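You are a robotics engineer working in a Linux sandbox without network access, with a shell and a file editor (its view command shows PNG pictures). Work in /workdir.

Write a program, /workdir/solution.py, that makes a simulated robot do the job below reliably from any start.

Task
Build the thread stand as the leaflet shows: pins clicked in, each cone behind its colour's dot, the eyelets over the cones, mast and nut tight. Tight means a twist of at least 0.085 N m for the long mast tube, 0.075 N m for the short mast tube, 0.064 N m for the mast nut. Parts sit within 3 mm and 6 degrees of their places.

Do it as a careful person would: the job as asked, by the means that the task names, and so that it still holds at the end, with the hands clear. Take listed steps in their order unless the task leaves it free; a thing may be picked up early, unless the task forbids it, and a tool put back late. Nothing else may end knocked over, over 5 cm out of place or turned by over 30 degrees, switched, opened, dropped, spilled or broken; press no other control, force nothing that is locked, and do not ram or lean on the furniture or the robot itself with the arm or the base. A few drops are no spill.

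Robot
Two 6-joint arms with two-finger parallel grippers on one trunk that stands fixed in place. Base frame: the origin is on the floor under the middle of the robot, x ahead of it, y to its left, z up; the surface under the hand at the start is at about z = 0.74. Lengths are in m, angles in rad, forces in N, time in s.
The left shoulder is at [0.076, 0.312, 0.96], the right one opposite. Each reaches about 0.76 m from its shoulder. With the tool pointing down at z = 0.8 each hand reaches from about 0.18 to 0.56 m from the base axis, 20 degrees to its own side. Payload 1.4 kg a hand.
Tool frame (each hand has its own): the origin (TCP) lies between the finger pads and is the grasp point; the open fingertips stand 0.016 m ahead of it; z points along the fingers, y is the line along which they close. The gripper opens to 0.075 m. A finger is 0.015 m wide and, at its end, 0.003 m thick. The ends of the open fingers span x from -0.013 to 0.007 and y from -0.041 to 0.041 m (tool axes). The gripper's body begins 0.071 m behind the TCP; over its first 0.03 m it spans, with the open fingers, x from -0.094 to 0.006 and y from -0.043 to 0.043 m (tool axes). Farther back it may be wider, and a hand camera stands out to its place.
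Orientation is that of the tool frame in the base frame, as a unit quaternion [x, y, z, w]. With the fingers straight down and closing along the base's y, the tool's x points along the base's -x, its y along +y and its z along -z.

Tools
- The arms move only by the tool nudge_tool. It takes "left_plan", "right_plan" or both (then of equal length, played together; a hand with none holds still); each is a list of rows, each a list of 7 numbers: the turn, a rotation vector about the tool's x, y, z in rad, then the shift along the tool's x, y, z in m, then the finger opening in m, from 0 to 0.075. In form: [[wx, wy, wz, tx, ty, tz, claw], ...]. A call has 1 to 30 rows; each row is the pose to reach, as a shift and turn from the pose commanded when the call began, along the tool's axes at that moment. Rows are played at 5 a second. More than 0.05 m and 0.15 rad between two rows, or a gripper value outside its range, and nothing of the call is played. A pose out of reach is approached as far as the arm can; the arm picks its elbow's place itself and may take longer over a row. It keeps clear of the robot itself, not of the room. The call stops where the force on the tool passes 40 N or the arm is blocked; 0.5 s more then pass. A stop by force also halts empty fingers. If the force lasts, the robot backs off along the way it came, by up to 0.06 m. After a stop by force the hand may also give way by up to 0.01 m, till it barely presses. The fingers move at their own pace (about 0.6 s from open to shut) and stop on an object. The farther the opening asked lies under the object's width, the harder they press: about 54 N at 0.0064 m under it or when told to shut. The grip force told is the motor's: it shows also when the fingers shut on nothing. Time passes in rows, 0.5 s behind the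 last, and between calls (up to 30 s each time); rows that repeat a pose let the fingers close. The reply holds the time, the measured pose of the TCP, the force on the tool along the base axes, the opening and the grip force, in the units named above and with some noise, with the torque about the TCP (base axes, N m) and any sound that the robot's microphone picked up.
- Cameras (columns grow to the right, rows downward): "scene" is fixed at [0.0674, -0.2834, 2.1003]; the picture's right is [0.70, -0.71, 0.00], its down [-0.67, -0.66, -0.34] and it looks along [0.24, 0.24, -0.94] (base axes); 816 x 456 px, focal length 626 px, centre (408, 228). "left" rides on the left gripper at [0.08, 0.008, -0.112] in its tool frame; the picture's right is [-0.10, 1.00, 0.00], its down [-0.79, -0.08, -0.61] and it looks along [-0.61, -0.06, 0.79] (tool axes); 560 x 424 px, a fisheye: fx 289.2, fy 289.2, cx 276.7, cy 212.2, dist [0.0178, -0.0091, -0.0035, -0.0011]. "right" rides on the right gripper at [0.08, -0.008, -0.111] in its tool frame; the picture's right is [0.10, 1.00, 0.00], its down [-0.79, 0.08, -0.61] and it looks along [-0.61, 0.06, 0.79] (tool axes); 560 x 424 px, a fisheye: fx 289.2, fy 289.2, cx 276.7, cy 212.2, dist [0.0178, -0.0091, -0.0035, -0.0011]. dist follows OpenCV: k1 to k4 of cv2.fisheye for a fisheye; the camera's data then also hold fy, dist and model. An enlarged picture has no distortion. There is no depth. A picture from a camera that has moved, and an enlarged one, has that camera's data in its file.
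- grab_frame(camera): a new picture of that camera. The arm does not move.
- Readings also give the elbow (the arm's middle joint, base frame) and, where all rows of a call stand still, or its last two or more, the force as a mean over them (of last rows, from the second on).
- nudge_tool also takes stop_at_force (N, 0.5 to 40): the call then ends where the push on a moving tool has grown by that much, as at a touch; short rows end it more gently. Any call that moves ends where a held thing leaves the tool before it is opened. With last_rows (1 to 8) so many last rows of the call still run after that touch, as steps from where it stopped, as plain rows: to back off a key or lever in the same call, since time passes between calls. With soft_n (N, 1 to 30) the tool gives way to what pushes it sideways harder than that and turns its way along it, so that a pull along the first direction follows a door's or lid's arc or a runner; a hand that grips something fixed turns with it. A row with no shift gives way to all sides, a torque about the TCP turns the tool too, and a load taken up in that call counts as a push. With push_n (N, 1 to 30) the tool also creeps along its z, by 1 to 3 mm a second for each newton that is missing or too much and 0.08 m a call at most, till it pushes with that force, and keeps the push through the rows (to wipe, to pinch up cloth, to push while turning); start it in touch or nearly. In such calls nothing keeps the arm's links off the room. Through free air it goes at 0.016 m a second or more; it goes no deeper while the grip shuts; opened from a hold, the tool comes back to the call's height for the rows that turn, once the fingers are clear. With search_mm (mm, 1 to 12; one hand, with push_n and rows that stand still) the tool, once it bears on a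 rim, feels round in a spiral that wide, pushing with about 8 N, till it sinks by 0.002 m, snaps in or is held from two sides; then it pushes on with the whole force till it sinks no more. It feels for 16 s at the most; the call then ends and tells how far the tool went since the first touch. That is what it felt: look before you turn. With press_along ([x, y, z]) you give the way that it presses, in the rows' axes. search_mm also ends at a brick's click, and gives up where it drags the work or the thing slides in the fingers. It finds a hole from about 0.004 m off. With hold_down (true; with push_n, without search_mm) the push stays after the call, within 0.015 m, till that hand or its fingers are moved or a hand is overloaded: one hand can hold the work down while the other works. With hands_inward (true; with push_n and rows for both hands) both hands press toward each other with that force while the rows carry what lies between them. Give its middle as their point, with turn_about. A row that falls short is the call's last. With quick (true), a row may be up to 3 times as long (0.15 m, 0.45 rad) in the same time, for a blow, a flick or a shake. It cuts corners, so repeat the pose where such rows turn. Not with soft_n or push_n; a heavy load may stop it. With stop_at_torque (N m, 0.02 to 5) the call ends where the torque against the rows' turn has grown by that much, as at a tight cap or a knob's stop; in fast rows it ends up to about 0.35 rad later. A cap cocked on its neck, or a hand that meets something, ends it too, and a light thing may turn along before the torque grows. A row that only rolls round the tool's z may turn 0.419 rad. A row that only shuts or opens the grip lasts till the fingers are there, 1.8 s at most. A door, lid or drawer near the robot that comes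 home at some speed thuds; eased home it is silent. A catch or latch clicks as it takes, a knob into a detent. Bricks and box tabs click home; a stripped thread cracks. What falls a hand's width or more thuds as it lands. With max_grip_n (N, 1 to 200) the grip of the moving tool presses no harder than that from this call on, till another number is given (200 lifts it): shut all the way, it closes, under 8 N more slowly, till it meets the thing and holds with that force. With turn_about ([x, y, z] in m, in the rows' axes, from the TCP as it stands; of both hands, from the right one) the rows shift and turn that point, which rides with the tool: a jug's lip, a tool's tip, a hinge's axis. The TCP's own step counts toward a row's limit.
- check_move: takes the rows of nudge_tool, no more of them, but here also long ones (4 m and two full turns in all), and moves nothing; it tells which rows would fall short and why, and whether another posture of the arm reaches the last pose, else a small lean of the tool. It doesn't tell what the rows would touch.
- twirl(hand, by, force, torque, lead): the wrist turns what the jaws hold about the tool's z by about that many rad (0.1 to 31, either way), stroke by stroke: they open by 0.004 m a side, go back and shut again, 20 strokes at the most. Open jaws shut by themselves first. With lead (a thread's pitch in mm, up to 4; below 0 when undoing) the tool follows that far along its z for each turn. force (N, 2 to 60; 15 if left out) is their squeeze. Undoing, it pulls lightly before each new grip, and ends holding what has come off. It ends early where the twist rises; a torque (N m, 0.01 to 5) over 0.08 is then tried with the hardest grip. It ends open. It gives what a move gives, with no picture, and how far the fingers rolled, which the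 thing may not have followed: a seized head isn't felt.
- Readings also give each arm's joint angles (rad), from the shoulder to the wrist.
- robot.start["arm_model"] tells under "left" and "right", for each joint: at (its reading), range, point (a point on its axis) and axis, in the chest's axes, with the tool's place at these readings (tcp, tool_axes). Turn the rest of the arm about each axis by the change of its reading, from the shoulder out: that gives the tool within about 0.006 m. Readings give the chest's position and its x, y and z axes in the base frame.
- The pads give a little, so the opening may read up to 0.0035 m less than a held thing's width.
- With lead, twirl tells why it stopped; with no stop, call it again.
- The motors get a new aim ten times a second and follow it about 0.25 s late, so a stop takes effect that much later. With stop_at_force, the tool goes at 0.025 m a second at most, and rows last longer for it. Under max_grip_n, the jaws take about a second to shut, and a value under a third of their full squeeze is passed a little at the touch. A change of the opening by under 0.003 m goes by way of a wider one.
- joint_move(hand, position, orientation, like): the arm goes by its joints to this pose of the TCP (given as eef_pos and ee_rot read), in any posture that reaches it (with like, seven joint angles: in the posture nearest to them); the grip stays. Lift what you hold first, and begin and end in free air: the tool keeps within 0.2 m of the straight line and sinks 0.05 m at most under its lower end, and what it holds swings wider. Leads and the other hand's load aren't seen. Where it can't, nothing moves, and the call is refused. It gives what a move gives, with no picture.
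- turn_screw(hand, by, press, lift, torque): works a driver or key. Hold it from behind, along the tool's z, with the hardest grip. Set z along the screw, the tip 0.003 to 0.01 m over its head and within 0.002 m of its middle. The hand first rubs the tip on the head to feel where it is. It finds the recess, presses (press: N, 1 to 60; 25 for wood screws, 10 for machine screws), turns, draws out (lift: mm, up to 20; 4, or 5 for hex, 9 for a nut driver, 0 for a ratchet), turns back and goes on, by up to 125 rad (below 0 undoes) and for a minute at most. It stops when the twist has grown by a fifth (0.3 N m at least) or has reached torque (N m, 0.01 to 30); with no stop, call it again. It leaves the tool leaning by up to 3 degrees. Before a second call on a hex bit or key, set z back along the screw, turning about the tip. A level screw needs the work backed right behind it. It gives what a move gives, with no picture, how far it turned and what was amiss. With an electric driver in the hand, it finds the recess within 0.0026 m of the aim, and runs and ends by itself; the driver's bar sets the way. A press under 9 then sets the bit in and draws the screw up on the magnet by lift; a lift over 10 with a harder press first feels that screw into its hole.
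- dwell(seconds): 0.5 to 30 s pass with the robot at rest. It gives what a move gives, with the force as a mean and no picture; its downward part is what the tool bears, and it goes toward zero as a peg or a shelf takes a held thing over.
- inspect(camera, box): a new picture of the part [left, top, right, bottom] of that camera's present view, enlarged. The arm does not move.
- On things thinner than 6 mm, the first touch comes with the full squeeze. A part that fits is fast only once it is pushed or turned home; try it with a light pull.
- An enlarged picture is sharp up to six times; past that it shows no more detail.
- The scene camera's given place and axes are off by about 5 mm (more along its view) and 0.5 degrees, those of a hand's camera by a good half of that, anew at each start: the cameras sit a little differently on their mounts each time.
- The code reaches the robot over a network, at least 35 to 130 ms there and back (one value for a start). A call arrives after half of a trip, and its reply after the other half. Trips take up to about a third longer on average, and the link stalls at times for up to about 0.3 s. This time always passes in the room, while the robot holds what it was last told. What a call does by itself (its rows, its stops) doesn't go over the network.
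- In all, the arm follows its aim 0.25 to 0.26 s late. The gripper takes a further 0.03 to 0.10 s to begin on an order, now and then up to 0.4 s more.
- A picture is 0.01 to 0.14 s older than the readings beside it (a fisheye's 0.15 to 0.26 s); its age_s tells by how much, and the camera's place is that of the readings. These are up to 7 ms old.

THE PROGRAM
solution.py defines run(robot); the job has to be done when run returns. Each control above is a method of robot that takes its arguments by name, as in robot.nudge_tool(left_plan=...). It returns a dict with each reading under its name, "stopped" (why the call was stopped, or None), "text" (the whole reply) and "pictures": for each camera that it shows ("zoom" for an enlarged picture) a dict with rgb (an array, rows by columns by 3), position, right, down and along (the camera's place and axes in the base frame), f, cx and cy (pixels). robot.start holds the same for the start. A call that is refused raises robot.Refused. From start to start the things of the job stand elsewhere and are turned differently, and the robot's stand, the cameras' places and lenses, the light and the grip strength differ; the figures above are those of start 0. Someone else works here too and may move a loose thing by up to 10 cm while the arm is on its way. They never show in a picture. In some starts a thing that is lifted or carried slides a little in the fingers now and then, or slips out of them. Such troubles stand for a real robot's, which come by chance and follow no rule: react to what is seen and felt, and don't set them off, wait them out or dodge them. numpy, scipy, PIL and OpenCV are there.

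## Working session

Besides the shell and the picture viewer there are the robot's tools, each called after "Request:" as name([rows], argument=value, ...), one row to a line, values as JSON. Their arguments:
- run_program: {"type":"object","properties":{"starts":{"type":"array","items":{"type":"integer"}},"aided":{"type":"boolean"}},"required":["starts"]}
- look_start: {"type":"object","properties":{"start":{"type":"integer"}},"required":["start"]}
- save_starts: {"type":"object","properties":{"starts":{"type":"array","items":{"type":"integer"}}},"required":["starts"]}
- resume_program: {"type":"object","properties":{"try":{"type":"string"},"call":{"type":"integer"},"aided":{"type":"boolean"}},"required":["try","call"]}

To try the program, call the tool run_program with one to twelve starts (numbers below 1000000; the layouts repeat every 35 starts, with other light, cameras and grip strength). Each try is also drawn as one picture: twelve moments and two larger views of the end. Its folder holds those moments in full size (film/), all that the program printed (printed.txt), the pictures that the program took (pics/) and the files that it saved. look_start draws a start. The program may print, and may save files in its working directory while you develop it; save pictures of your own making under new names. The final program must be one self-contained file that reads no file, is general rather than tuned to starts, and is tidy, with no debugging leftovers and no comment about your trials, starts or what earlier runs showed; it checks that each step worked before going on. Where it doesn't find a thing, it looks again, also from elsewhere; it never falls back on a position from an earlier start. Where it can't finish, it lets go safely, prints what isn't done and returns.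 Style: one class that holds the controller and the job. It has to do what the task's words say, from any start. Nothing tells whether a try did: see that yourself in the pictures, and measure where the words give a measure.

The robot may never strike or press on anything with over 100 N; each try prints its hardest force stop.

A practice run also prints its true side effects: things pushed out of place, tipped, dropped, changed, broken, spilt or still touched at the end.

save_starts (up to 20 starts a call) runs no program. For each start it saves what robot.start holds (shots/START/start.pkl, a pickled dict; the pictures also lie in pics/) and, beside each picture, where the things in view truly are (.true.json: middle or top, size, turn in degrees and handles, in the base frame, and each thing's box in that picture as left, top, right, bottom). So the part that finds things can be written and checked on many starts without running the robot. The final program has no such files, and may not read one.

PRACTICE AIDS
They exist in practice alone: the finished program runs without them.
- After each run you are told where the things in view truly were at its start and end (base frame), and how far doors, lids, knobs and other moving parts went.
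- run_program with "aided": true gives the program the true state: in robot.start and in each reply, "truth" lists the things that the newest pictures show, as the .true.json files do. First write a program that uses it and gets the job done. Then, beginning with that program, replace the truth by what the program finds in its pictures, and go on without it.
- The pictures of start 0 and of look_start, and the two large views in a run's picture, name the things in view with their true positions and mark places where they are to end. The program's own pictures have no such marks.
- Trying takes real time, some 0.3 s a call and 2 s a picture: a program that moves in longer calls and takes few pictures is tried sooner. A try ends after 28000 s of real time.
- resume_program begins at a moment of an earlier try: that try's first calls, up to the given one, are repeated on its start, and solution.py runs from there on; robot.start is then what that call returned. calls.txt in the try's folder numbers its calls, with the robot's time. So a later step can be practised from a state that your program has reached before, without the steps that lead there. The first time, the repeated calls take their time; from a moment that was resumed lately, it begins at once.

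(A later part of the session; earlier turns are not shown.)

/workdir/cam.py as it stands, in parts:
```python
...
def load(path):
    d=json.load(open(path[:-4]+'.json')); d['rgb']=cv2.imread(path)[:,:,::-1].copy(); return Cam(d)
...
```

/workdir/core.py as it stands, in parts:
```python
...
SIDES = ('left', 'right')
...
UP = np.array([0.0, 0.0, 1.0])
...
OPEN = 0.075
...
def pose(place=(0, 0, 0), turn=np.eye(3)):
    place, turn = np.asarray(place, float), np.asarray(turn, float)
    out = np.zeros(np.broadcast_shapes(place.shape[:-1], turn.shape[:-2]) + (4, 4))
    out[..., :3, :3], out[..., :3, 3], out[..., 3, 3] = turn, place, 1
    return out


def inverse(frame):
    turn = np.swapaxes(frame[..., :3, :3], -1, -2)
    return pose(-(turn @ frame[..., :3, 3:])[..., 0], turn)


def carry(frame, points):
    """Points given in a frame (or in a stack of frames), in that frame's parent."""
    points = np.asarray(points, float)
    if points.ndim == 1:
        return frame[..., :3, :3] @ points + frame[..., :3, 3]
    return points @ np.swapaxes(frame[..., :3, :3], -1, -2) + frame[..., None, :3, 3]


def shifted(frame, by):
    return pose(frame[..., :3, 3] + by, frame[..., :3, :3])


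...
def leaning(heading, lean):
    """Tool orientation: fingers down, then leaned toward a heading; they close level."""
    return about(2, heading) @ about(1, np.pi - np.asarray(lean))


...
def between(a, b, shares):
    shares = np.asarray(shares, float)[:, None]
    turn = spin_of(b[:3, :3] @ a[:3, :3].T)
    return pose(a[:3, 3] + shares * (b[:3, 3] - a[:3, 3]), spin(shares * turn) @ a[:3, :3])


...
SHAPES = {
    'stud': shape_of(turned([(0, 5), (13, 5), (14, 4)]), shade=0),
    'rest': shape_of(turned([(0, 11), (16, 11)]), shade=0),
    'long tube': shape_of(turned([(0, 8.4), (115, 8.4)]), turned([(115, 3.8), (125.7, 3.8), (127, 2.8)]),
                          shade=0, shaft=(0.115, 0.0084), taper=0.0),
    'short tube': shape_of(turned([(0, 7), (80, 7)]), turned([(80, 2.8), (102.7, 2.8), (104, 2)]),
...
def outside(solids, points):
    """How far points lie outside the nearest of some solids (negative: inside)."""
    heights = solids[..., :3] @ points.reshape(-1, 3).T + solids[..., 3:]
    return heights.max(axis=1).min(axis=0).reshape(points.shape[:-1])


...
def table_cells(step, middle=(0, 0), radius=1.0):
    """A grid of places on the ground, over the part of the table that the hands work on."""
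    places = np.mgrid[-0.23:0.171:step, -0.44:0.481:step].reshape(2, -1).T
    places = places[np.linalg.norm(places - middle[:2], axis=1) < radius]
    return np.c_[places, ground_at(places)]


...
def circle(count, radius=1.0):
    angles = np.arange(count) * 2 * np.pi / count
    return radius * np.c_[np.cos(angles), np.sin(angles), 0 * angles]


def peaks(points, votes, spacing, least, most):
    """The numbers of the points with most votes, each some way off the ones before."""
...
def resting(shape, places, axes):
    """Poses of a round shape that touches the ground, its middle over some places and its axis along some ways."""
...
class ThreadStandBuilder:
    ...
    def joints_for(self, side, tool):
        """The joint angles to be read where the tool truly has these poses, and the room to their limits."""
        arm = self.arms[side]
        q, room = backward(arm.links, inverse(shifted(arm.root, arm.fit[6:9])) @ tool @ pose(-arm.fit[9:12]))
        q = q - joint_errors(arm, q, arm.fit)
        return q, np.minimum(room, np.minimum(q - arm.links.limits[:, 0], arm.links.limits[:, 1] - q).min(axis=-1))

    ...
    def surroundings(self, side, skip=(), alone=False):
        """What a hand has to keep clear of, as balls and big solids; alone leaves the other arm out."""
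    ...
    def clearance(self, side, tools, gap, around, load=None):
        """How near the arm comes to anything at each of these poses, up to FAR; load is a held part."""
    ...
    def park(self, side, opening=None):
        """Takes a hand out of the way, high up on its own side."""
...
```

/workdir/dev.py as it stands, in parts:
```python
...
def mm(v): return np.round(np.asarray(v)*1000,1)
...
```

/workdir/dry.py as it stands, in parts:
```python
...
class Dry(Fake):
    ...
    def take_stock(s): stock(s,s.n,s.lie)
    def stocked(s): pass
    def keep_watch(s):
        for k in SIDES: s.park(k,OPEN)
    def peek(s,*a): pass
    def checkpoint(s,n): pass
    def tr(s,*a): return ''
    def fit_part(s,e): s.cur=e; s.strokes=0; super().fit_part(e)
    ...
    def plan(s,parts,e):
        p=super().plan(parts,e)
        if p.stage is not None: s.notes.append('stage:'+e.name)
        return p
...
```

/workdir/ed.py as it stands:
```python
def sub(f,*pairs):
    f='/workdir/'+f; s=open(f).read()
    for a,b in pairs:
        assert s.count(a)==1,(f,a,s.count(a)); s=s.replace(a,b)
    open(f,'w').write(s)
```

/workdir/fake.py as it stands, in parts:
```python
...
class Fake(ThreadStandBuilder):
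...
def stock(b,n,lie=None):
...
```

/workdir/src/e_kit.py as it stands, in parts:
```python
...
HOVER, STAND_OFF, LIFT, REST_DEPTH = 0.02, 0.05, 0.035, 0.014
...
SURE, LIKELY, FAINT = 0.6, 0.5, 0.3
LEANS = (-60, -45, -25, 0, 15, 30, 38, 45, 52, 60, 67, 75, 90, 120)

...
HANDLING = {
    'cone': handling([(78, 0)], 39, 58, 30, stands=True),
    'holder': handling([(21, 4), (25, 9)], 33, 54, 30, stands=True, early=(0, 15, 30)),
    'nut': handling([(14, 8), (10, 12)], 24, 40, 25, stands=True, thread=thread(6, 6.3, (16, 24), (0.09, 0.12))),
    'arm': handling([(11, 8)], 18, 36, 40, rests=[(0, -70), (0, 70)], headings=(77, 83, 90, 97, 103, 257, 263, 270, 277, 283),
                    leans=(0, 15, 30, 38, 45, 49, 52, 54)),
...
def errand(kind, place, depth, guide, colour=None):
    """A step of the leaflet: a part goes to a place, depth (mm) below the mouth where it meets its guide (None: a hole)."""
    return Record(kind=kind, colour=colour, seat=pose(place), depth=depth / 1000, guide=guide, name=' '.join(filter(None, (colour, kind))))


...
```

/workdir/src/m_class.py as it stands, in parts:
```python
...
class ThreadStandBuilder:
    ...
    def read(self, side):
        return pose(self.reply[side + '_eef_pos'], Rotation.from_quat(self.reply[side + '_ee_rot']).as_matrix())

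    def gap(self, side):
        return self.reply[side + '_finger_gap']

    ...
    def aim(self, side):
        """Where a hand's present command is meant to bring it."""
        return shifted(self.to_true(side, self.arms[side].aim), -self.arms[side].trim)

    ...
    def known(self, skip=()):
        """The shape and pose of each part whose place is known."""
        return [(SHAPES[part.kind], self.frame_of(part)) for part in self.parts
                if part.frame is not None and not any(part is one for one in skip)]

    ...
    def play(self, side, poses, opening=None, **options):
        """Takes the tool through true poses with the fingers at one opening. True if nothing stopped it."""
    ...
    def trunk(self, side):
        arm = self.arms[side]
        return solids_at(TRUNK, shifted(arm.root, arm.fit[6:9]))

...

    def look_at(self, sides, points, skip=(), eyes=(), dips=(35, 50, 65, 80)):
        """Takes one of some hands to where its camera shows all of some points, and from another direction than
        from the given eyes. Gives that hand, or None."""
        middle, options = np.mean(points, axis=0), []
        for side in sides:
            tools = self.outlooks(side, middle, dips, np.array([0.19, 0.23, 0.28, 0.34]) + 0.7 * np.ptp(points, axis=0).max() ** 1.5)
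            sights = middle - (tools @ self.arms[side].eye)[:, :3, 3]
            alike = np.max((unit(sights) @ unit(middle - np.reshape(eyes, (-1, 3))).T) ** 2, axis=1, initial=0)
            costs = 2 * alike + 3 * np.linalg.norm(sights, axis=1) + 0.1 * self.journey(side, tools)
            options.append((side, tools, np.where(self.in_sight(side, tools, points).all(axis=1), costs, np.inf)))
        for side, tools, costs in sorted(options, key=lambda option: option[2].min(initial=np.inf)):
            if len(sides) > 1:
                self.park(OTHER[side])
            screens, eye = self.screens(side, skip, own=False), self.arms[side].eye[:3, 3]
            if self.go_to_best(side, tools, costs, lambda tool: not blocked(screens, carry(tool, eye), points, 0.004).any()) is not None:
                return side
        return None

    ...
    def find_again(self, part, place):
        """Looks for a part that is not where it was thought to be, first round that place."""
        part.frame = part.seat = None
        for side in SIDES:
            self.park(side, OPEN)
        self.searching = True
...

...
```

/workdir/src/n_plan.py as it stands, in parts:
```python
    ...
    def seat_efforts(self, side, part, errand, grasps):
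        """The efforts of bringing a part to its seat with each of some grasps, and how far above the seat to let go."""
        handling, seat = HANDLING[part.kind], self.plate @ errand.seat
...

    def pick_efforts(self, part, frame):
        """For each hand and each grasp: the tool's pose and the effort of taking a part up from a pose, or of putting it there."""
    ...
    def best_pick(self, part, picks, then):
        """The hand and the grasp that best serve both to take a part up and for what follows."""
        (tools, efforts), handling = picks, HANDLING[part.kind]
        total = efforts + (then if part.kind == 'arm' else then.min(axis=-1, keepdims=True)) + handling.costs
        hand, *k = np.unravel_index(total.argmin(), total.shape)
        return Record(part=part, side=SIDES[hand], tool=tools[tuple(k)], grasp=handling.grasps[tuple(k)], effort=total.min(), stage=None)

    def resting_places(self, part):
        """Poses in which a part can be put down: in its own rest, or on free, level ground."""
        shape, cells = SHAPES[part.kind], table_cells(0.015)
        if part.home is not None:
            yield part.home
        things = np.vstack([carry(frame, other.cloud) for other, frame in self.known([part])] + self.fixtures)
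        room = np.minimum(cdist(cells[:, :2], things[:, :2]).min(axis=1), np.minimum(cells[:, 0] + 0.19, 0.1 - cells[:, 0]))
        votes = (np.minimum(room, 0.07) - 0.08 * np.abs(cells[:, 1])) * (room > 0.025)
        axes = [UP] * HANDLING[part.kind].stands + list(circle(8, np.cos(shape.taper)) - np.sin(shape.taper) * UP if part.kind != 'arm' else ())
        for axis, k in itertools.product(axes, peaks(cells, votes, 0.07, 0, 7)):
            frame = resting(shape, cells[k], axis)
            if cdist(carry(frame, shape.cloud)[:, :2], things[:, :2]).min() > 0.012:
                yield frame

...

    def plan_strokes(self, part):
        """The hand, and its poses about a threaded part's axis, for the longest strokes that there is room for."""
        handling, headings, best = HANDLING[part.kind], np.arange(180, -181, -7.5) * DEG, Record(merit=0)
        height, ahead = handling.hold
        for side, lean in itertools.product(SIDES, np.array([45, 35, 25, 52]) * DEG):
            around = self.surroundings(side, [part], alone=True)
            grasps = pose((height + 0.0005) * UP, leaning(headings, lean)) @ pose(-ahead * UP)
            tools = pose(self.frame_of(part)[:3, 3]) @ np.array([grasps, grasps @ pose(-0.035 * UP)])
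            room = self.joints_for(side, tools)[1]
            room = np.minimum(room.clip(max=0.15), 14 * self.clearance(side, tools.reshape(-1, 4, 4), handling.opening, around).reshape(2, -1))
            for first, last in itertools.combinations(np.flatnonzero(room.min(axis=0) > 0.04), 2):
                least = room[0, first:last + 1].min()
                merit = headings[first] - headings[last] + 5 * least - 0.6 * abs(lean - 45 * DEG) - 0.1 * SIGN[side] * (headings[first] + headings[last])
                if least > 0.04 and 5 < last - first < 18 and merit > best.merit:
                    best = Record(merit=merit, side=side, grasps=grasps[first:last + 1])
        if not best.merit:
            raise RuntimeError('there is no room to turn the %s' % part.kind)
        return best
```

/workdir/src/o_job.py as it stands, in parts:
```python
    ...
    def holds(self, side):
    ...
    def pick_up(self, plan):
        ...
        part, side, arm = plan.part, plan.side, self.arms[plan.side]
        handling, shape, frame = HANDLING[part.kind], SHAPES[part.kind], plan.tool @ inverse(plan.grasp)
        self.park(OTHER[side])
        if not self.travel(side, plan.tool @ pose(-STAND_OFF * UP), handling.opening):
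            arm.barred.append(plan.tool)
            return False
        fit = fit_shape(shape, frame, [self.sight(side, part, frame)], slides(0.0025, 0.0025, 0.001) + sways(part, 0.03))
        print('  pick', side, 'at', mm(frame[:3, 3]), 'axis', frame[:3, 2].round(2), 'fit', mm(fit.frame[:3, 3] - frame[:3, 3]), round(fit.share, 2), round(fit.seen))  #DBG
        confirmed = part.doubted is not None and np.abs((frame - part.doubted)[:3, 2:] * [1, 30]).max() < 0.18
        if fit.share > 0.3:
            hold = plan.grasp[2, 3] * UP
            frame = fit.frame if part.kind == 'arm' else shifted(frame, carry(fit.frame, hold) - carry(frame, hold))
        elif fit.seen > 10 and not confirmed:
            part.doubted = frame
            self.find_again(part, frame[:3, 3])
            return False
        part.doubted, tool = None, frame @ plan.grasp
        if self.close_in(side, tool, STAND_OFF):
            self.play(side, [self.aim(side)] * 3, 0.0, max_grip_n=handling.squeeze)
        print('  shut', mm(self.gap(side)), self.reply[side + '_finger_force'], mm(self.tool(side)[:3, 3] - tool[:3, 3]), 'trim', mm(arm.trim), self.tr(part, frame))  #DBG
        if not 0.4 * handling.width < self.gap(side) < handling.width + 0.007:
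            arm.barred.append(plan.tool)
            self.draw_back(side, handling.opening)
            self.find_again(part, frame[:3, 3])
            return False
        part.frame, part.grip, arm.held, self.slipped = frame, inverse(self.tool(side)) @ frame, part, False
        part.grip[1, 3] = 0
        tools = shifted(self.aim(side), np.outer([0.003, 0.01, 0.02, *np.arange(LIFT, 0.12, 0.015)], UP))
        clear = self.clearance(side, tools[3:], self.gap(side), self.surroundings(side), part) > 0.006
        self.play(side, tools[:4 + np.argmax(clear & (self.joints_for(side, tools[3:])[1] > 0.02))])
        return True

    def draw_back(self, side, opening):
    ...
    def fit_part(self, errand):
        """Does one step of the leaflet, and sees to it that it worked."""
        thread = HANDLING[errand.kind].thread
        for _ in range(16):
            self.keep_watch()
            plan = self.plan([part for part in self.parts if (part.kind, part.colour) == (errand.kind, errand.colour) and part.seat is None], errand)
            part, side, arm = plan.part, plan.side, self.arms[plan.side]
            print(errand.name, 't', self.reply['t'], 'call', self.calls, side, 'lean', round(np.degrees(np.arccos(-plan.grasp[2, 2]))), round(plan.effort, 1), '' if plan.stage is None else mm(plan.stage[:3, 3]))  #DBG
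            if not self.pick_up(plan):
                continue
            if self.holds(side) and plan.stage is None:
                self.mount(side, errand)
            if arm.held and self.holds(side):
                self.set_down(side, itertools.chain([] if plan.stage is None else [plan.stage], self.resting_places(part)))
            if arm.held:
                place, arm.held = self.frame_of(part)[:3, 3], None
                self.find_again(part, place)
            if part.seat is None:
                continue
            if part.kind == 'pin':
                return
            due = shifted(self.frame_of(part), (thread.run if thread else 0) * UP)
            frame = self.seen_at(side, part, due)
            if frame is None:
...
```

```bash
cd /workdir; cat > /tmp/h2.py <<'E'
import sys; sys.path.insert(0,'/workdir')
from fake import *
for a in sys.argv[1:]:
    n,lie=(a.split(':')+[0])[:2]; n=int(n); b=Fake(n); stock(b,n,float(lie)*DEG)
    for s in SIDES: b.park(s)
    p=min((p for p in b.parts if p.kind=='holder'),key=lambda p:p.frame[0,3]); m=carry(p.frame,SHAPES['holder'].middle); print(n,mm(m+b.O))
    around=b.surroundings('left',[p],alone=True)
    for up,ahead in ((0,4),(0.004,9),(0.006,12)):
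        print('up',up,'ahead',ahead)
        for lean in (-60,-50,-40,-30,-20,-10,0,15,30,45):
            row=[]
            for h in range(-100,101,20):
                T=pose(m+up*UP,leaning(h*DEG,lean*DEG))@pose(-ahead/1000*UP); P=np.array([T,T@pose(-0.025*UP),T@pose(-0.05*UP),shifted(T,0.035*UP)])
                room=b.joints_for('left',P)[1].min(); c=b.clearance('left',P,0.054,around)
                row.append('%4d/%3d'%(c[:3].min()*1000,c[3]*1000) if room>0.03 else '    .   ')
            print('%4d'%lean,*row)
E
python /tmp/h2.py 7:172 22
```

```text
7 [176. 321. 757.]
up 0 ahead 4
 -60  -41/-37  -35/-27  -35/-11  -35/ -8  -35/ -9  -35/-10  -35/-10  -35/ -8  -35/-11  -35/-27  -41/-37
 -50  -42/-36  -26/-28  -18/-12  -18/ -8  -18/ -1  -18/ -9  -18/ -5  -18/ -8  -18/-12  -26/-28  -42/-36
 -40  -40/-32  -28/-28  -15/-15   -2/ -7   -2/  0   -8/  0   -9/  0   -8/ -7  -15/-15  -28/-28  -40/-32
 -30  -40/-32  -29/-29  -18/-18   -3/ -6    2/  0   -7/  9   -2/  0   -3/ -6  -18/-18  -29/-29  -38/-29
 -20  -40/-42  -32/-27  -22/-22   -8/ -8    6/  1    1/ 11    6/  1   -8/ -8  -22/-22  -32/-27  -40/-33
 -10  -40/-39  -33/-27  -26/-25  -13/-13    3/  3   -3/ -3   -2/ -2  -13/-13  -26/-25  -33/-27  -35/-39
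   0  -41/-27  -35/-27  -30/-27  -20/-18   -4/ -4  -22/-22  -22/-22  -20/-18  -30/-27  -35/-27  -41/-27
  15     .     -38/-31  -38/-31     .        .        .        .        .        .     -38/-31  -38/-29
  30     .        .     -41/-36     .        .        .        .        .        .     -41/-36     .   
  45     .        .        .        .        .        .        .        .        .        .        .   
up 0.004 ahead 9
 -60  -41/-34  -28/-26  -28/ -9  -28/ -4  -33/ -5  -28/-10  -28/-13  -28/ -4  -28/ -9  -28/-26  -41/-34
 -50  -41/-29  -27/-27  -11/-11  -11/ -5  -11/  2  -11/ -5  -17/ -2  -15/ -5  -11/-11  -27/-27  -41/-29
 -40  -41/-38  -29/-24  -14/-14   -3/ -5   -2/  2  -10/  3  -13/  2  -16/ -5  -14/-14  -29/-24  -40/-24
 -30  -41/-33  -30/-21  -17/-17   -1/ -4    8/  2   -5/ 12    0/  2   -3/ -4  -17/-17  -30/-21  -38/-29
 -20  -41/-42  -32/-19  -21/-19   -6/ -6   10/  3    6/ 13   10/  3   -6/ -6  -21/-19  -32/-19  -36/-42
 -10  -41/-30  -33/-19  -26/-18  -12/-12    3/  3   -2/ -2   -1/ -1  -12/-12  -26/-18  -33/-19  -41/-30
   0  -41/-19  -35/-18  -30/-18  -20/-18   -4/ -4  -22/-22  -22/-22  -20/-18  -30/-18  -35/-18  -41/-19
  15     .     -37/-22  -37/-22     .        .        .        .        .        .     -37/-22  -38/-22
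  30     .        .     -41/-28     .        .        .        .        .        .     -40/-28     .   
  45     .        .        .        .        .        .        .        .        .        .        .   
up 0.006 ahead 12
 -60  -42/-31  -25/-26  -25/ -7  -25/ -2  -33/ -2  -25/-10  -25/-13  -25/ -2  -25/ -7  -25/-26  -42/-31
 -50  -40/-29  -27/-25   -9/ -9   -7/ -3   -7/  4   -7/ -3   -7/ -1  -15/ -3   -9/ -9  -27/-25  -40/-25
 -40  -39/-42  -28/-20  -13/-13    0/ -3    0/  4   -9/  7  -12/  4  -13/ -3  -13/-13  -28/-20  -39/-21
 -30  -42/-37  -30/-18  -16/-16    0/ -3    8/  3   -5/ 13    0/  3   -3/ -3  -16/-16  -30/-18  -38/-33
 -20  -41/-38  -31/-18  -20/-14   -6/ -6   11/  4   11/ 14   11/  4   -6/ -6  -20/-14  -31/-18  -36/-38
 -10  -40/-25  -33/-19  -25/-13  -12/-12    4/  4   -1/ -1    0/  0  -12/-12  -25/-13  -33/-19  -36/-25
   0  -38/-19  -35/-15  -30/-13  -20/-13   -4/ -3  -22/-22  -22/-22  -20/-13  -30/-13  -35/-15  -38/-19
  15     .     -37/-17  -38/-17     .        .        .        .        .        .     -37/-17  -34/-18
  30     .        .     -40/-23     .        .        .        .        .        .     -40/-23     .   
  45     .        .        .        .        .        .        .        .        .        .        .   
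22 [184. 301. 764.]
up 0 ahead 4
 -60  -40/-29  -28/-19  -28/ -3  -28/  0  -28/ -1  -28/  0  -28/ -4  -28/  0  -28/ -3  -28/-19  -39/-29
 -50  -35/-28  -20/-20  -11/ -4  -11/  0  -11/  6  -11/ 10  -11/  6  -11/  0  -11/ -4  -20/-20  -35/-28
 -40  -40/-37  -21/-20   -7/ -7    0/  0    0/  7    0/ 16   -6/  7    2/  0   -7/ -7  -21/-20  -33/-25
 -30  -40/-31  -22/-21  -10/-10    0/  1    2/  8    2/ 17    2/  8    2/  1  -10/-10  -22/-21  -36/-31
 -20  -39/-40  -24/-20  -14/-14    0/  0    2/  9    2/ 19    2/  9    0/  0  -14/-14  -24/-20  -39/-40
 -10  -38/-32  -25/-20  -18/-17   -5/ -5    2/  3    2/  9    2/  3   -5/ -5  -18/-17  -25/-20  -38/-32
   0  -40/-20  -27/-20  -22/-20  -12/-10  -12/-12   -6/ -6  -13/-13  -12/-10  -22/-20  -27/-20  -40/-20
  15  -33/-21  -30/-24  -30/-24  -25/-18  -17/-12     .     -19/-14  -25/-18  -30/-24  -30/-24  -33/-21
  30     .     -33/-28     .        .        .        .        .        .        .     -33/-28     .   
  45     .        .        .        .        .        .        .        .        .        .        .   
up 0.004 ahead 9
 -60  -39/-27  -21/-18  -21/ -1  -21/  0  -21/ -1  -21/  2  -21/  0  -21/  3  -21/ -1  -21/-18  -39/-27
 -50  -34/-22  -19/-19   -4/ -3   -4/  2   -4/ 10   -4/ 15   -4/ 10   -4/  2   -4/ -3  -19/-19  -34/-22
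 -40  -37/-40  -21/-17   -6/ -6    2/  2    0/ 10    2/ 20    0/ 10    5/  2   -6/ -6  -21/-17  -32/-22
 -30  -41/-40  -22/-14   -9/ -9    6/  3   10/ 10   10/ 20   10/ 10    6/  3   -9/ -9  -22/-14  -41/-40
 -20  -37/-36  -24/-12  -13/-12    1/  1   11/ 11   11/ 21   11/ 11    1/  1  -13/-12  -24/-12  -37/-36
 -10  -42/-23  -25/-11  -18/-11   -4/ -4    4/  4   10/ 10    3/  3   -4/ -4  -18/-11  -25/-11  -42/-23
   0  -36/-11  -27/-11  -22/-11  -12/-10  -12/-12   -6/ -6  -13/-13  -12/-10  -22/-11  -27/-11  -36/-11
  15  -31/-15  -30/-15  -30/-15  -24/-15     .        .        .     -24/-15  -30/-15  -30/-15  -31/-15
  30     .        .        .        .        .        .        .        .        .     -32/-21     .   
  45     .        .        .        .        .        .        .        .        .        .        .   
up 0.006 ahead 12
 -60  -37/-24  -18/-18  -18/  0  -18/  0  -18/ -1  -18/  4  -18/  3  -18/  5  -18/  0  -18/-18  -37/-24
 -50  -34/-25  -19/-18   -1/ -1   -1/  4   -5/ 12   -6/ 16   -8/ 12    0/  4   -1/ -1  -19/-18  -34/-21
 -40  -33/-36  -20/-13   -5/ -5    4/  4    3/ 12    6/ 22    4/ 12    4/  4   -5/ -5  -20/-13  -32/-26
 -30  -42/-41  -22/-10   -8/ -8    4/  4   11/ 11   15/ 21   11/ 11    4/  4   -8/ -8  -22/-10  -36/-41
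 -20  -42/-31  -23/-10  -12/ -7    1/  1   12/ 12   15/ 22   12/ 12    1/  1  -12/ -7  -23/-10  -42/-31
 -10  -38/-18  -25/-11  -17/ -6   -4/ -4    4/  4   11/ 11    4/  4   -4/ -4  -17/ -6  -25/-11  -38/-18
   0  -35/-11  -27/ -7  -22/ -6  -12/ -6  -12/-12   -6/ -6  -13/-13  -12/ -6  -22/ -6  -27/ -7  -35/-11
  15  -27/-10  -29/-10  -30/-10  -25/-10     .        .        .     -25/-10  -30/-10  -29/-10  -27/-10
  30     .        .        .        .        .        .        .        .        .        .        .   
  45     .        .        .        .        .        .        .        .        .        .        .   
```

```bash
cd /workdir; python - <<'E'
import cv2,numpy as np,glob,json
out=[]
for n in (7,22):
    f=sorted(glob.glob(f'shots/{n}/pics/*left.png'))[0]; g=sorted(glob.glob(f'shots/{n}/pics/*scene.png'))[0]
    T=json.load(open(g.replace('.png','.true.json'))); T=T if isinstance(T,list) else T.get('things',T)
    hs=[t for t in T if t['name']=='cone holder']; t=min(hs,key=lambda t:t['centre'][0]); print(t)
    im=cv2.imread(g); b=t['box']; c=(int((b[0]+b[2])/2),int((b[1]+b[3])/2)); im=cv2.copyMakeBorder(im,60,60,60,60,0)
    out.append(cv2.resize(im[c[1]+10:c[1]+110,c[0]+10:c[0]+110],None,fx=5,fy=5,interpolation=cv2.INTER_CUBIC))
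cv2.imwrite('/tmp/h.png',np.hstack(out))
E
```

```text
{'name': 'cone holder', 'centre': [0.176, 0.321, 0.757], 'size': [0.038, 0.038, 0.034], 'yaw': -105.0, 'tilt': 97, 'foot_top_z': [0.729, 0.785], 'box': [282, 218, 307, 242]}
{'name': 'cone holder', 'centre': [0.184, 0.301, 0.764], 'size': [0.038, 0.038, 0.034], 'yaw': -23.0, 'tilt': 30, 'foot_top_z': [0.737, 0.791], 'box': [212, 250, 239, 273]}
```

```bash
cd /workdir; cat > /tmp/e4.py <<'E'
import sys; sys.path.insert(0,'/workdir')
from ed import sub
s=open('/workdir/src/n_plan.py').read()
def rep(a,b,new):
    global s
    i=s.index(a); j=s.index(b,i); s=s[:i]+new+s[j:]
rep('    def resting_places(self','    def plan_strokes(','''    def resting_places(self, part, axes=None):
        """Poses in which a part can be put down: in its own rest, or on free, level ground (there with given axes, if any)."""
        shape, cells = SHAPES[part.kind], table_cells(0.015)
        if part.home is not None:
            yield part.home
        things = np.vstack([carry(frame, other.cloud) for other, frame in self.known([part])] + self.fixtures)
        room = np.minimum(cdist(cells[:, :2], things[:, :2]).min(axis=1), np.minimum(cells[:, 0] + 0.19, 0.1 - cells[:, 0]))
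        room = np.minimum(room, outside(self.trunk('left'), cells + 0.05 * UP) - 0.06)
        votes = (np.minimum(room, 0.07) - 0.08 * np.abs(cells[:, 1])) * (room > 0.025)
        lying = list(circle(8, np.cos(shape.taper)) - np.sin(shape.taper) * UP) if part.kind != 'arm' else []
        for axis, k in itertools.product(axes or [UP] * HANDLING[part.kind].stands + lying, peaks(cells, votes, 0.07, 0, 7)):
            frame = resting(shape, cells[k], axis)
            if cdist(carry(frame, shape.cloud)[:, :2], things[:, :2]).min() > 0.012:
                yield frame

    def plan_regrip(self, part, picks, seating):
        """How to take a part up and where to put it down, so that it can then be gripped for its seat."""
        best = Record(effort=np.inf)
        for count, stage in enumerate(self.resting_places(part) if picks[1].min() < np.inf else ()):
            staging = self.pick_efforts(part, stage)
            plan = self.best_pick(part, picks, staging[1])
            plan.effort += self.best_pick(part, staging, seating).effort
            if plan.effort < best.effort:
                best, plan.stages = plan, [stage]
            if best.effort < 4 + 0.3 * count:
                break
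        return best

    def plan_fetch(self, part):
        """How to pinch a stubby part round its middle, however it lies, just to get it out into the open."""
        middle = SHAPES[part.kind].middle
        plan = self.best_pick(part, self.pick_efforts(part, pose(carry(part.frame, middle) - middle - 0.003 * UP)), np.zeros((2, 1, 1)))
        plan.grasp, plan.stages, plan.rough = inverse(part.frame) @ plan.tool, list(self.resting_places(part, [part.frame[:3, 2]])), True
        return plan

    def plan(self, parts, errand):
        """Which of some like parts to take and how; where no grasp serves for both ends, also where to put it down between."""
        seating = np.array([self.seat_efforts(side, parts[0], errand, HANDLING[errand.kind].grasps)[0] for side in SIDES])
        picks = [self.pick_efforts(part, part.frame) for part in parts]
        plans = [self.best_pick(part, pick, seating) for part, pick in zip(parts, picks)]
        for part, pick in zip(parts, picks):
            if min(plan.effort for plan in plans) == np.inf:
                plans.append(self.plan_regrip(part, pick, seating))
            if min(plan.effort for plan in plans) == np.inf and errand.kind in ('holder', 'nut'):
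                plans.append(self.plan_fetch(part))
        best = min(plans, key=lambda plan: plan.effort)
        if best.effort == np.inf:
            raise RuntimeError('no grip reaches the %s and its seat' % errand.name)
        return best

''')
s=s.replace("effort=total.min(), stage=None)","effort=total.min(), stages=[], rough=False)")
open('/workdir/src/n_plan.py','w').write(s)
sub('src/e_kit.py',("75, 90, 120)","75, 90, 112, 135)"))
sub('src/m_class.py',("dips=(35, 50, 65, 80)):","dips=(35, 50, 65, 80, 100)):"))
sub('src/o_job.py',
("'' if plan.stage is None else mm(plan.stage[:3, 3]))","[mm(f[:3, 3]) for f in plan.stages[:1]], 'ROUGH' * plan.rough)"),
("if self.holds(side) and plan.stage is None:","if self.holds(side) and not plan.stages:"),
("itertools.chain([] if plan.stage is None else [plan.stage], self.resting_places(part))","itertools.chain(plan.stages, self.resting_places(part))"),
("            if arm.held:\n                place, arm.held","            if arm.held or plan.rough:\n                place, arm.held"),
('''        if fit.share > 0.3:
            hold = plan.grasp[2, 3] * UP
''','''        if fit.share > 0.3:
'''),
("        confirmed = part.doubted","        hold = plan.grasp[2, 3] * UP\n        confirmed = part.doubted"),
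('''        part.grip[1, 3] = 0
        tools = shifted(self.aim(side), np.outer([0.003, 0.01, 0.02, *np.arange(LIFT, 0.12, 0.015)], UP))
        clear = self.clearance(side, tools[3:], self.gap(side), self.surroundings(side), part) > 0.006
        self.play(side, tools[:4 + np.argmax(clear & (self.joints_for(side, tools[3:])[1] > 0.02))])
        return True
''','''        part.grip[1, 3] -= carry(part.grip, hold)[1]
        self.lift(side)
        return True

    def lift(self, side):
        """Lifts the held part until it is clear: straight up, or slanting away where it stands close under the robot's trunk."""
        part = self.arms[side].held
        under = outside(self.trunk(side), carry(part.frame, SHAPES[part.kind].cloud) + LIFT * UP).min() < 0.012
        tools = shifted(self.aim(side), np.outer([0.003, 0.01, 0.02, *np.arange(LIFT, 0.12, 0.015)], [0.6 * under, 0, 1]))
        clear = self.clearance(side, tools[3:], self.gap(side), self.surroundings(side), part) > 0.006
        self.play(side, tools[:4 + np.argmax(clear & (self.joints_for(side, tools[3:])[1] > 0.02))])
'''))
sub('dry.py',("if p.stage is not None: s.notes.append('stage:'+e.name)","if p.stages: s.notes.append(('rough:' if p.rough else 'stage:')+e.name)"),
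("    def stocked(s): pass\n","    def stocked(s): pass\n    def find_again(s,part,place):\n        s.notes.append('again')\n        for k in SIDES: s.park(k,OPEN)\n        if part.frame[2,2]>0.7: part.frame=resting(SHAPES[part.kind],carry(part.frame,SHAPES[part.kind].middle),UP)\n"))
E
python /tmp/e4.py; ./build.sh; (python dry.py 22 14 34 5 > /tmp/d1.txt 2>&1 &  python dry.py 7:172 8 21 31 > /tmp/d2.txt 2>&1; wait); cat /tmp/d1.txt /tmp/d2.txt; grep -E "^holder" /tmp/dry_22.txt /tmp/dry_7:172.txt
```

```text
22 cpu 49 t 1248 calls 750 pics 74 ['rough:holder', 'again'] []
14 cpu 39 t 1159 calls 720 pics 72 ['nolook:pin1'] []
34 cpu 43 t 1160 calls 726 pics 72 ['nolook:pin1'] []
5 cpu 44 t 1231 calls 729 pics 73 [] []
7:172 cpu 50 t 1274 calls 768 pics 75 ['rough:holder', 'again', 'stage:holder'] []
8 cpu 42 t 1223 calls 728 pics 73 [] []
21 cpu 43 t 1230 calls 728 pics 73 [] []
31 cpu 42 t 1215 calls 727 pics 73 [] []
/tmp/dry_22.txt:holder t 492 call 279 left lean 30 2.5 [] 
/tmp/dry_22.txt:holder t 540 call 316 left lean 45 2.8 [] 
/tmp/dry_22.txt:holder t 590 call 353 left lean 45 2.8 [] 
/tmp/dry_22.txt:holder t 639 call 390 left lean 35 2.6 [array([-65. , 196.6,  -9.5])] ROUGH
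/tmp/dry_22.txt:holder t 661 call 410 left lean 45 1.7 [] 
/tmp/dry_7:172.txt:holder t 494 call 279 right lean 38 2.2 [] 
/tmp/dry_7:172.txt:holder t 546 call 316 left lean 45 2.9 [] 
/tmp/dry_7:172.txt:holder t 595 call 353 left lean 45 3.1 [] 
/tmp/dry_7:172.txt:holder t 643 call 390 left lean 122 2.4 [array([-93.4, 187.7,   1. ])] ROUGH
/tmp/dry_7:172.txt:holder t 665 call 410 right lean 90 9.9 [array([-126.7, -395. ,   -9.7])] 
/tmp/dry_7:172.txt:holder t 698 call 432 right lean 67 4.4 [] 
```

```bash
cd /workdir; ls; wc -l src/*.py core.py; cat solution.py; cat build.sh; cat dev.py
```

```text
__pycache__
an.py
build.sh
cam.py
core.py
dev.py
dry.py
ed.py
exp.py
fake.py
k1.py
kin.py
marks.py
mont.py
old_m_class.py
pics
runs
shots
solution.py
src
start0
tab.py
tile.py
v1.py
v2.py
   217 src/a_geom.py
   111 src/b_marks.py
   295 src/c_shapes.py
   230 src/d_finding.py
    62 src/e_kit.py
   566 src/m_class.py
   112 src/n_plan.py
   402 src/o_job.py
  1995 core.py
  3990 total
import sys; sys.path.insert(0,'/workdir')
from dev import *
def job(b):
    rnd=np.random.default_rng(int(abs(b.reply['left_eef_pos'][0])*1e4)+int(abs(b.reply['left_force'][0])*100)); out=[]; t0=time.time()
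    for side in SIDES:
        tool=pose([0.33,0.37*SIGN[side],1.0],leaning(0,0.3)); arm=b.arms[side]; arm.root=np.eye(4); b.play(side,tool)
    while time.time()-t0<420:
        side=SIDES[rnd.integers(2)]; arm=b.arms[side]
        y=rnd.uniform(0.1,0.5) if rnd.random()<0.65 else rnd.uniform(-0.4,0.1)
        p=[rnd.uniform(0.14,0.25),y*SIGN[side],0.755+abs(rnd.normal())*0.07]
        T=pose(p,leaning(rnd.uniform(-np.pi,np.pi),rnd.uniform(-60,80)*DEG)@about(2,rnd.choice([0,rnd.uniform(-np.pi,np.pi)])))
        q,room=backward(arm.links,T)
        if room<0.04: continue
        gap=rnd.choice([0.03,0.054,0.075]); S=inverse(arm.aim)@T
        r=b.robot.check_move(**{side+'_plan':[[*spin_of(S[:3,:3]),*S[:3,3],gap]]})
        out.append((side,T,q,gap,r['text'],{k:v for k,v in r.items() if k not in('pictures','truth','text')}))
    pickle.dump(out,open('probe.pkl','wb')); print(len(out))
def run(robot): session(robot,job)
#!/bin/bash
cd /workdir; cat src/[a-z]_*.py > core.py
import pickle,time,sys,traceback,copy
import numpy as np
from core import *
import core
np.set_printoptions(precision=4,suppress=True,linewidth=200)
KIND={'cone holder':'holder','overlock cone':'cone','thread guide arm':'arm','spool pin':'pin','long mast tube':'long tube','short mast tube':'short tube','mast nut':'nut'}
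def mm(v): return np.round(np.asarray(v)*1000,1)
def slim(v):
    d={k:x for k,x in v.__dict__.items() if k not in('maps','rgb','free')}; d['whole']=hasattr(v,'free')
    return d
def logged(cls):
    class Dev(cls):
        def __init__(s,robot,resume=None):
            s.log=[]; s.shots=[]; s.calls=0; s.truth=[]
            if resume:
                s.__dict__.update(pickle.load(open('/workdir/runs/'+resume+'.pkl','rb'))); s.robot=robot
                if 'left_eef_pos' in robot.start: s.reply=robot.start
                for k,a in s.arms.items():
                    if max(np.divide(apart(a.aim,s.read(k)),(0.008,0.08)))>1: print('resync',k,apart(a.aim,s.read(k))); a.aim=s.read(k)
            else:
                super().__init__(robot); s.start0={k:v for k,v in robot.start.items()}
                lt=[t for t in robot.start.get('truth',[]) if t['name']=='long mast tube']
                s.O=np.array([lt[0]['centre'][0]-0.045,lt[0]['centre'][1]+0.18,0.769]) if lt else None
        def call(s,name,**a):
            r=super().call(name,**a); s.calls+=1; s.log.append((name,a,{k:v for k,v in r.items() if k!='pictures'}))
            if r.get('truth'): s.truth=r['truth']
            if r.get('stopped') and 'torque grew' not in r['stopped']: print('   !! call',s.calls,'t',r.get('t'),r['stopped'][:200])
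            for l in r['text'].split('\n'):
                if 'out of reach' in l: print('   !! call',s.calls,l[:220])
            if r.get('heard'): print('   heard',r['heard'],'call',s.calls)
            return r
        def take(s,side,box=None):
            v=super().take(side,box); v.n=s.calls; v.truth=s.truth
            v.state=copy.deepcopy(dict(parts=s.parts,plate=s.plate,held={k:[i for i,p in enumerate(s.parts) if p is a.held] for k,a in s.arms.items()})); v.reply={k:x for k,x in s.reply.items() if k not in('pictures','text','truth')}
            s.shots.append(slim(v)); return v
        def tr(s,part,frame):
            c=[t for t in s.truth if KIND.get(t['name'])==part.kind]
            if not c or s.O is None: return ''
            m=carry(frame,SHAPES[part.kind].middle); t=min(c,key=lambda t:np.linalg.norm(np.array(t['centre'])-s.O-m))
            return 'TRUE %s tilt %d yaw %d'%(mm(np.array(t['centre'])-s.O-m),t['tilt'],t['yaw'])
        PEEK=False
        def peek(s,side,part):
            if s.PEEK:
                F=s.frame_of(part); s.sight(side,part,F,[F[:3,3]-0.012*UP]); print('   peek',s.calls,mm(carry(F,SHAPES[part.kind].middle)),s.tr(part,F))
        def cheat_stock(s):
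            views=[]
            for side in SIDES: s.park(OTHER[side]); views+=s.calibrate(side)
            views=s.survey(table_cells(0.04),views,times=2,learn=True); edge=find_leaflet(views)
            if edge is not None: s.leaflet=carry(edge,LEAFLET/1000)
            import fake
            s.T=s.start0['truth']; roots={k:a.root for k,a in s.arms.items()}; lf=s.leaflet
            s.T=max([s.start0['truth']]+[v['truth'] for v in s.shots],key=len); fake.stock(s,0,0); s.leaflet=lf
            for k,a in s.arms.items(): a.root=roots[k]
        def stocked(s):
            print('STOCK t',s.reply['t'],'cpu',round(time.process_time()),'leaflet',mm(s.leaflet[:2,:2]).tolist())
            for p in s.parts[1:]: print('   ',p.kind,p.colour or '',mm(p.frame[:3,3]),p.frame[:3,2].round(2),s.tr(p,p.frame))
            s.checkpoint('e0')
        def checkpoint(s,name):
            for a in s.arms.values(): a.masks.clear()
            pickle.dump({k:v for k,v in s.__dict__.items() if k not in('robot','log','shots')},open(name+'.pkl','wb')); print('CHECKPOINT',name,'call',s.calls,'t',s.reply['t'],'cpu',round(time.process_time()))
        def dump(s):
            pickle.dump(dict(start=s.start0,log=s.log,views=s.shots,parts=s.parts,arms={k:{a:b for a,b in v.__dict__.items() if a not in('lens','masks')} for k,v in s.arms.items()}),open('log.pkl','wb'))
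    return Dev
def session(robot,fn,resume=None):
    b=logged(ThreadStandBuilder)(robot,resume)
    f=open('out.txt','w',buffering=1); sys.stdout=f
    try: fn(b)
    except Exception: traceback.print_exc(file=f)
    finally: b.dump(); f.close(); sys.stdout=sys.__stdout__
```

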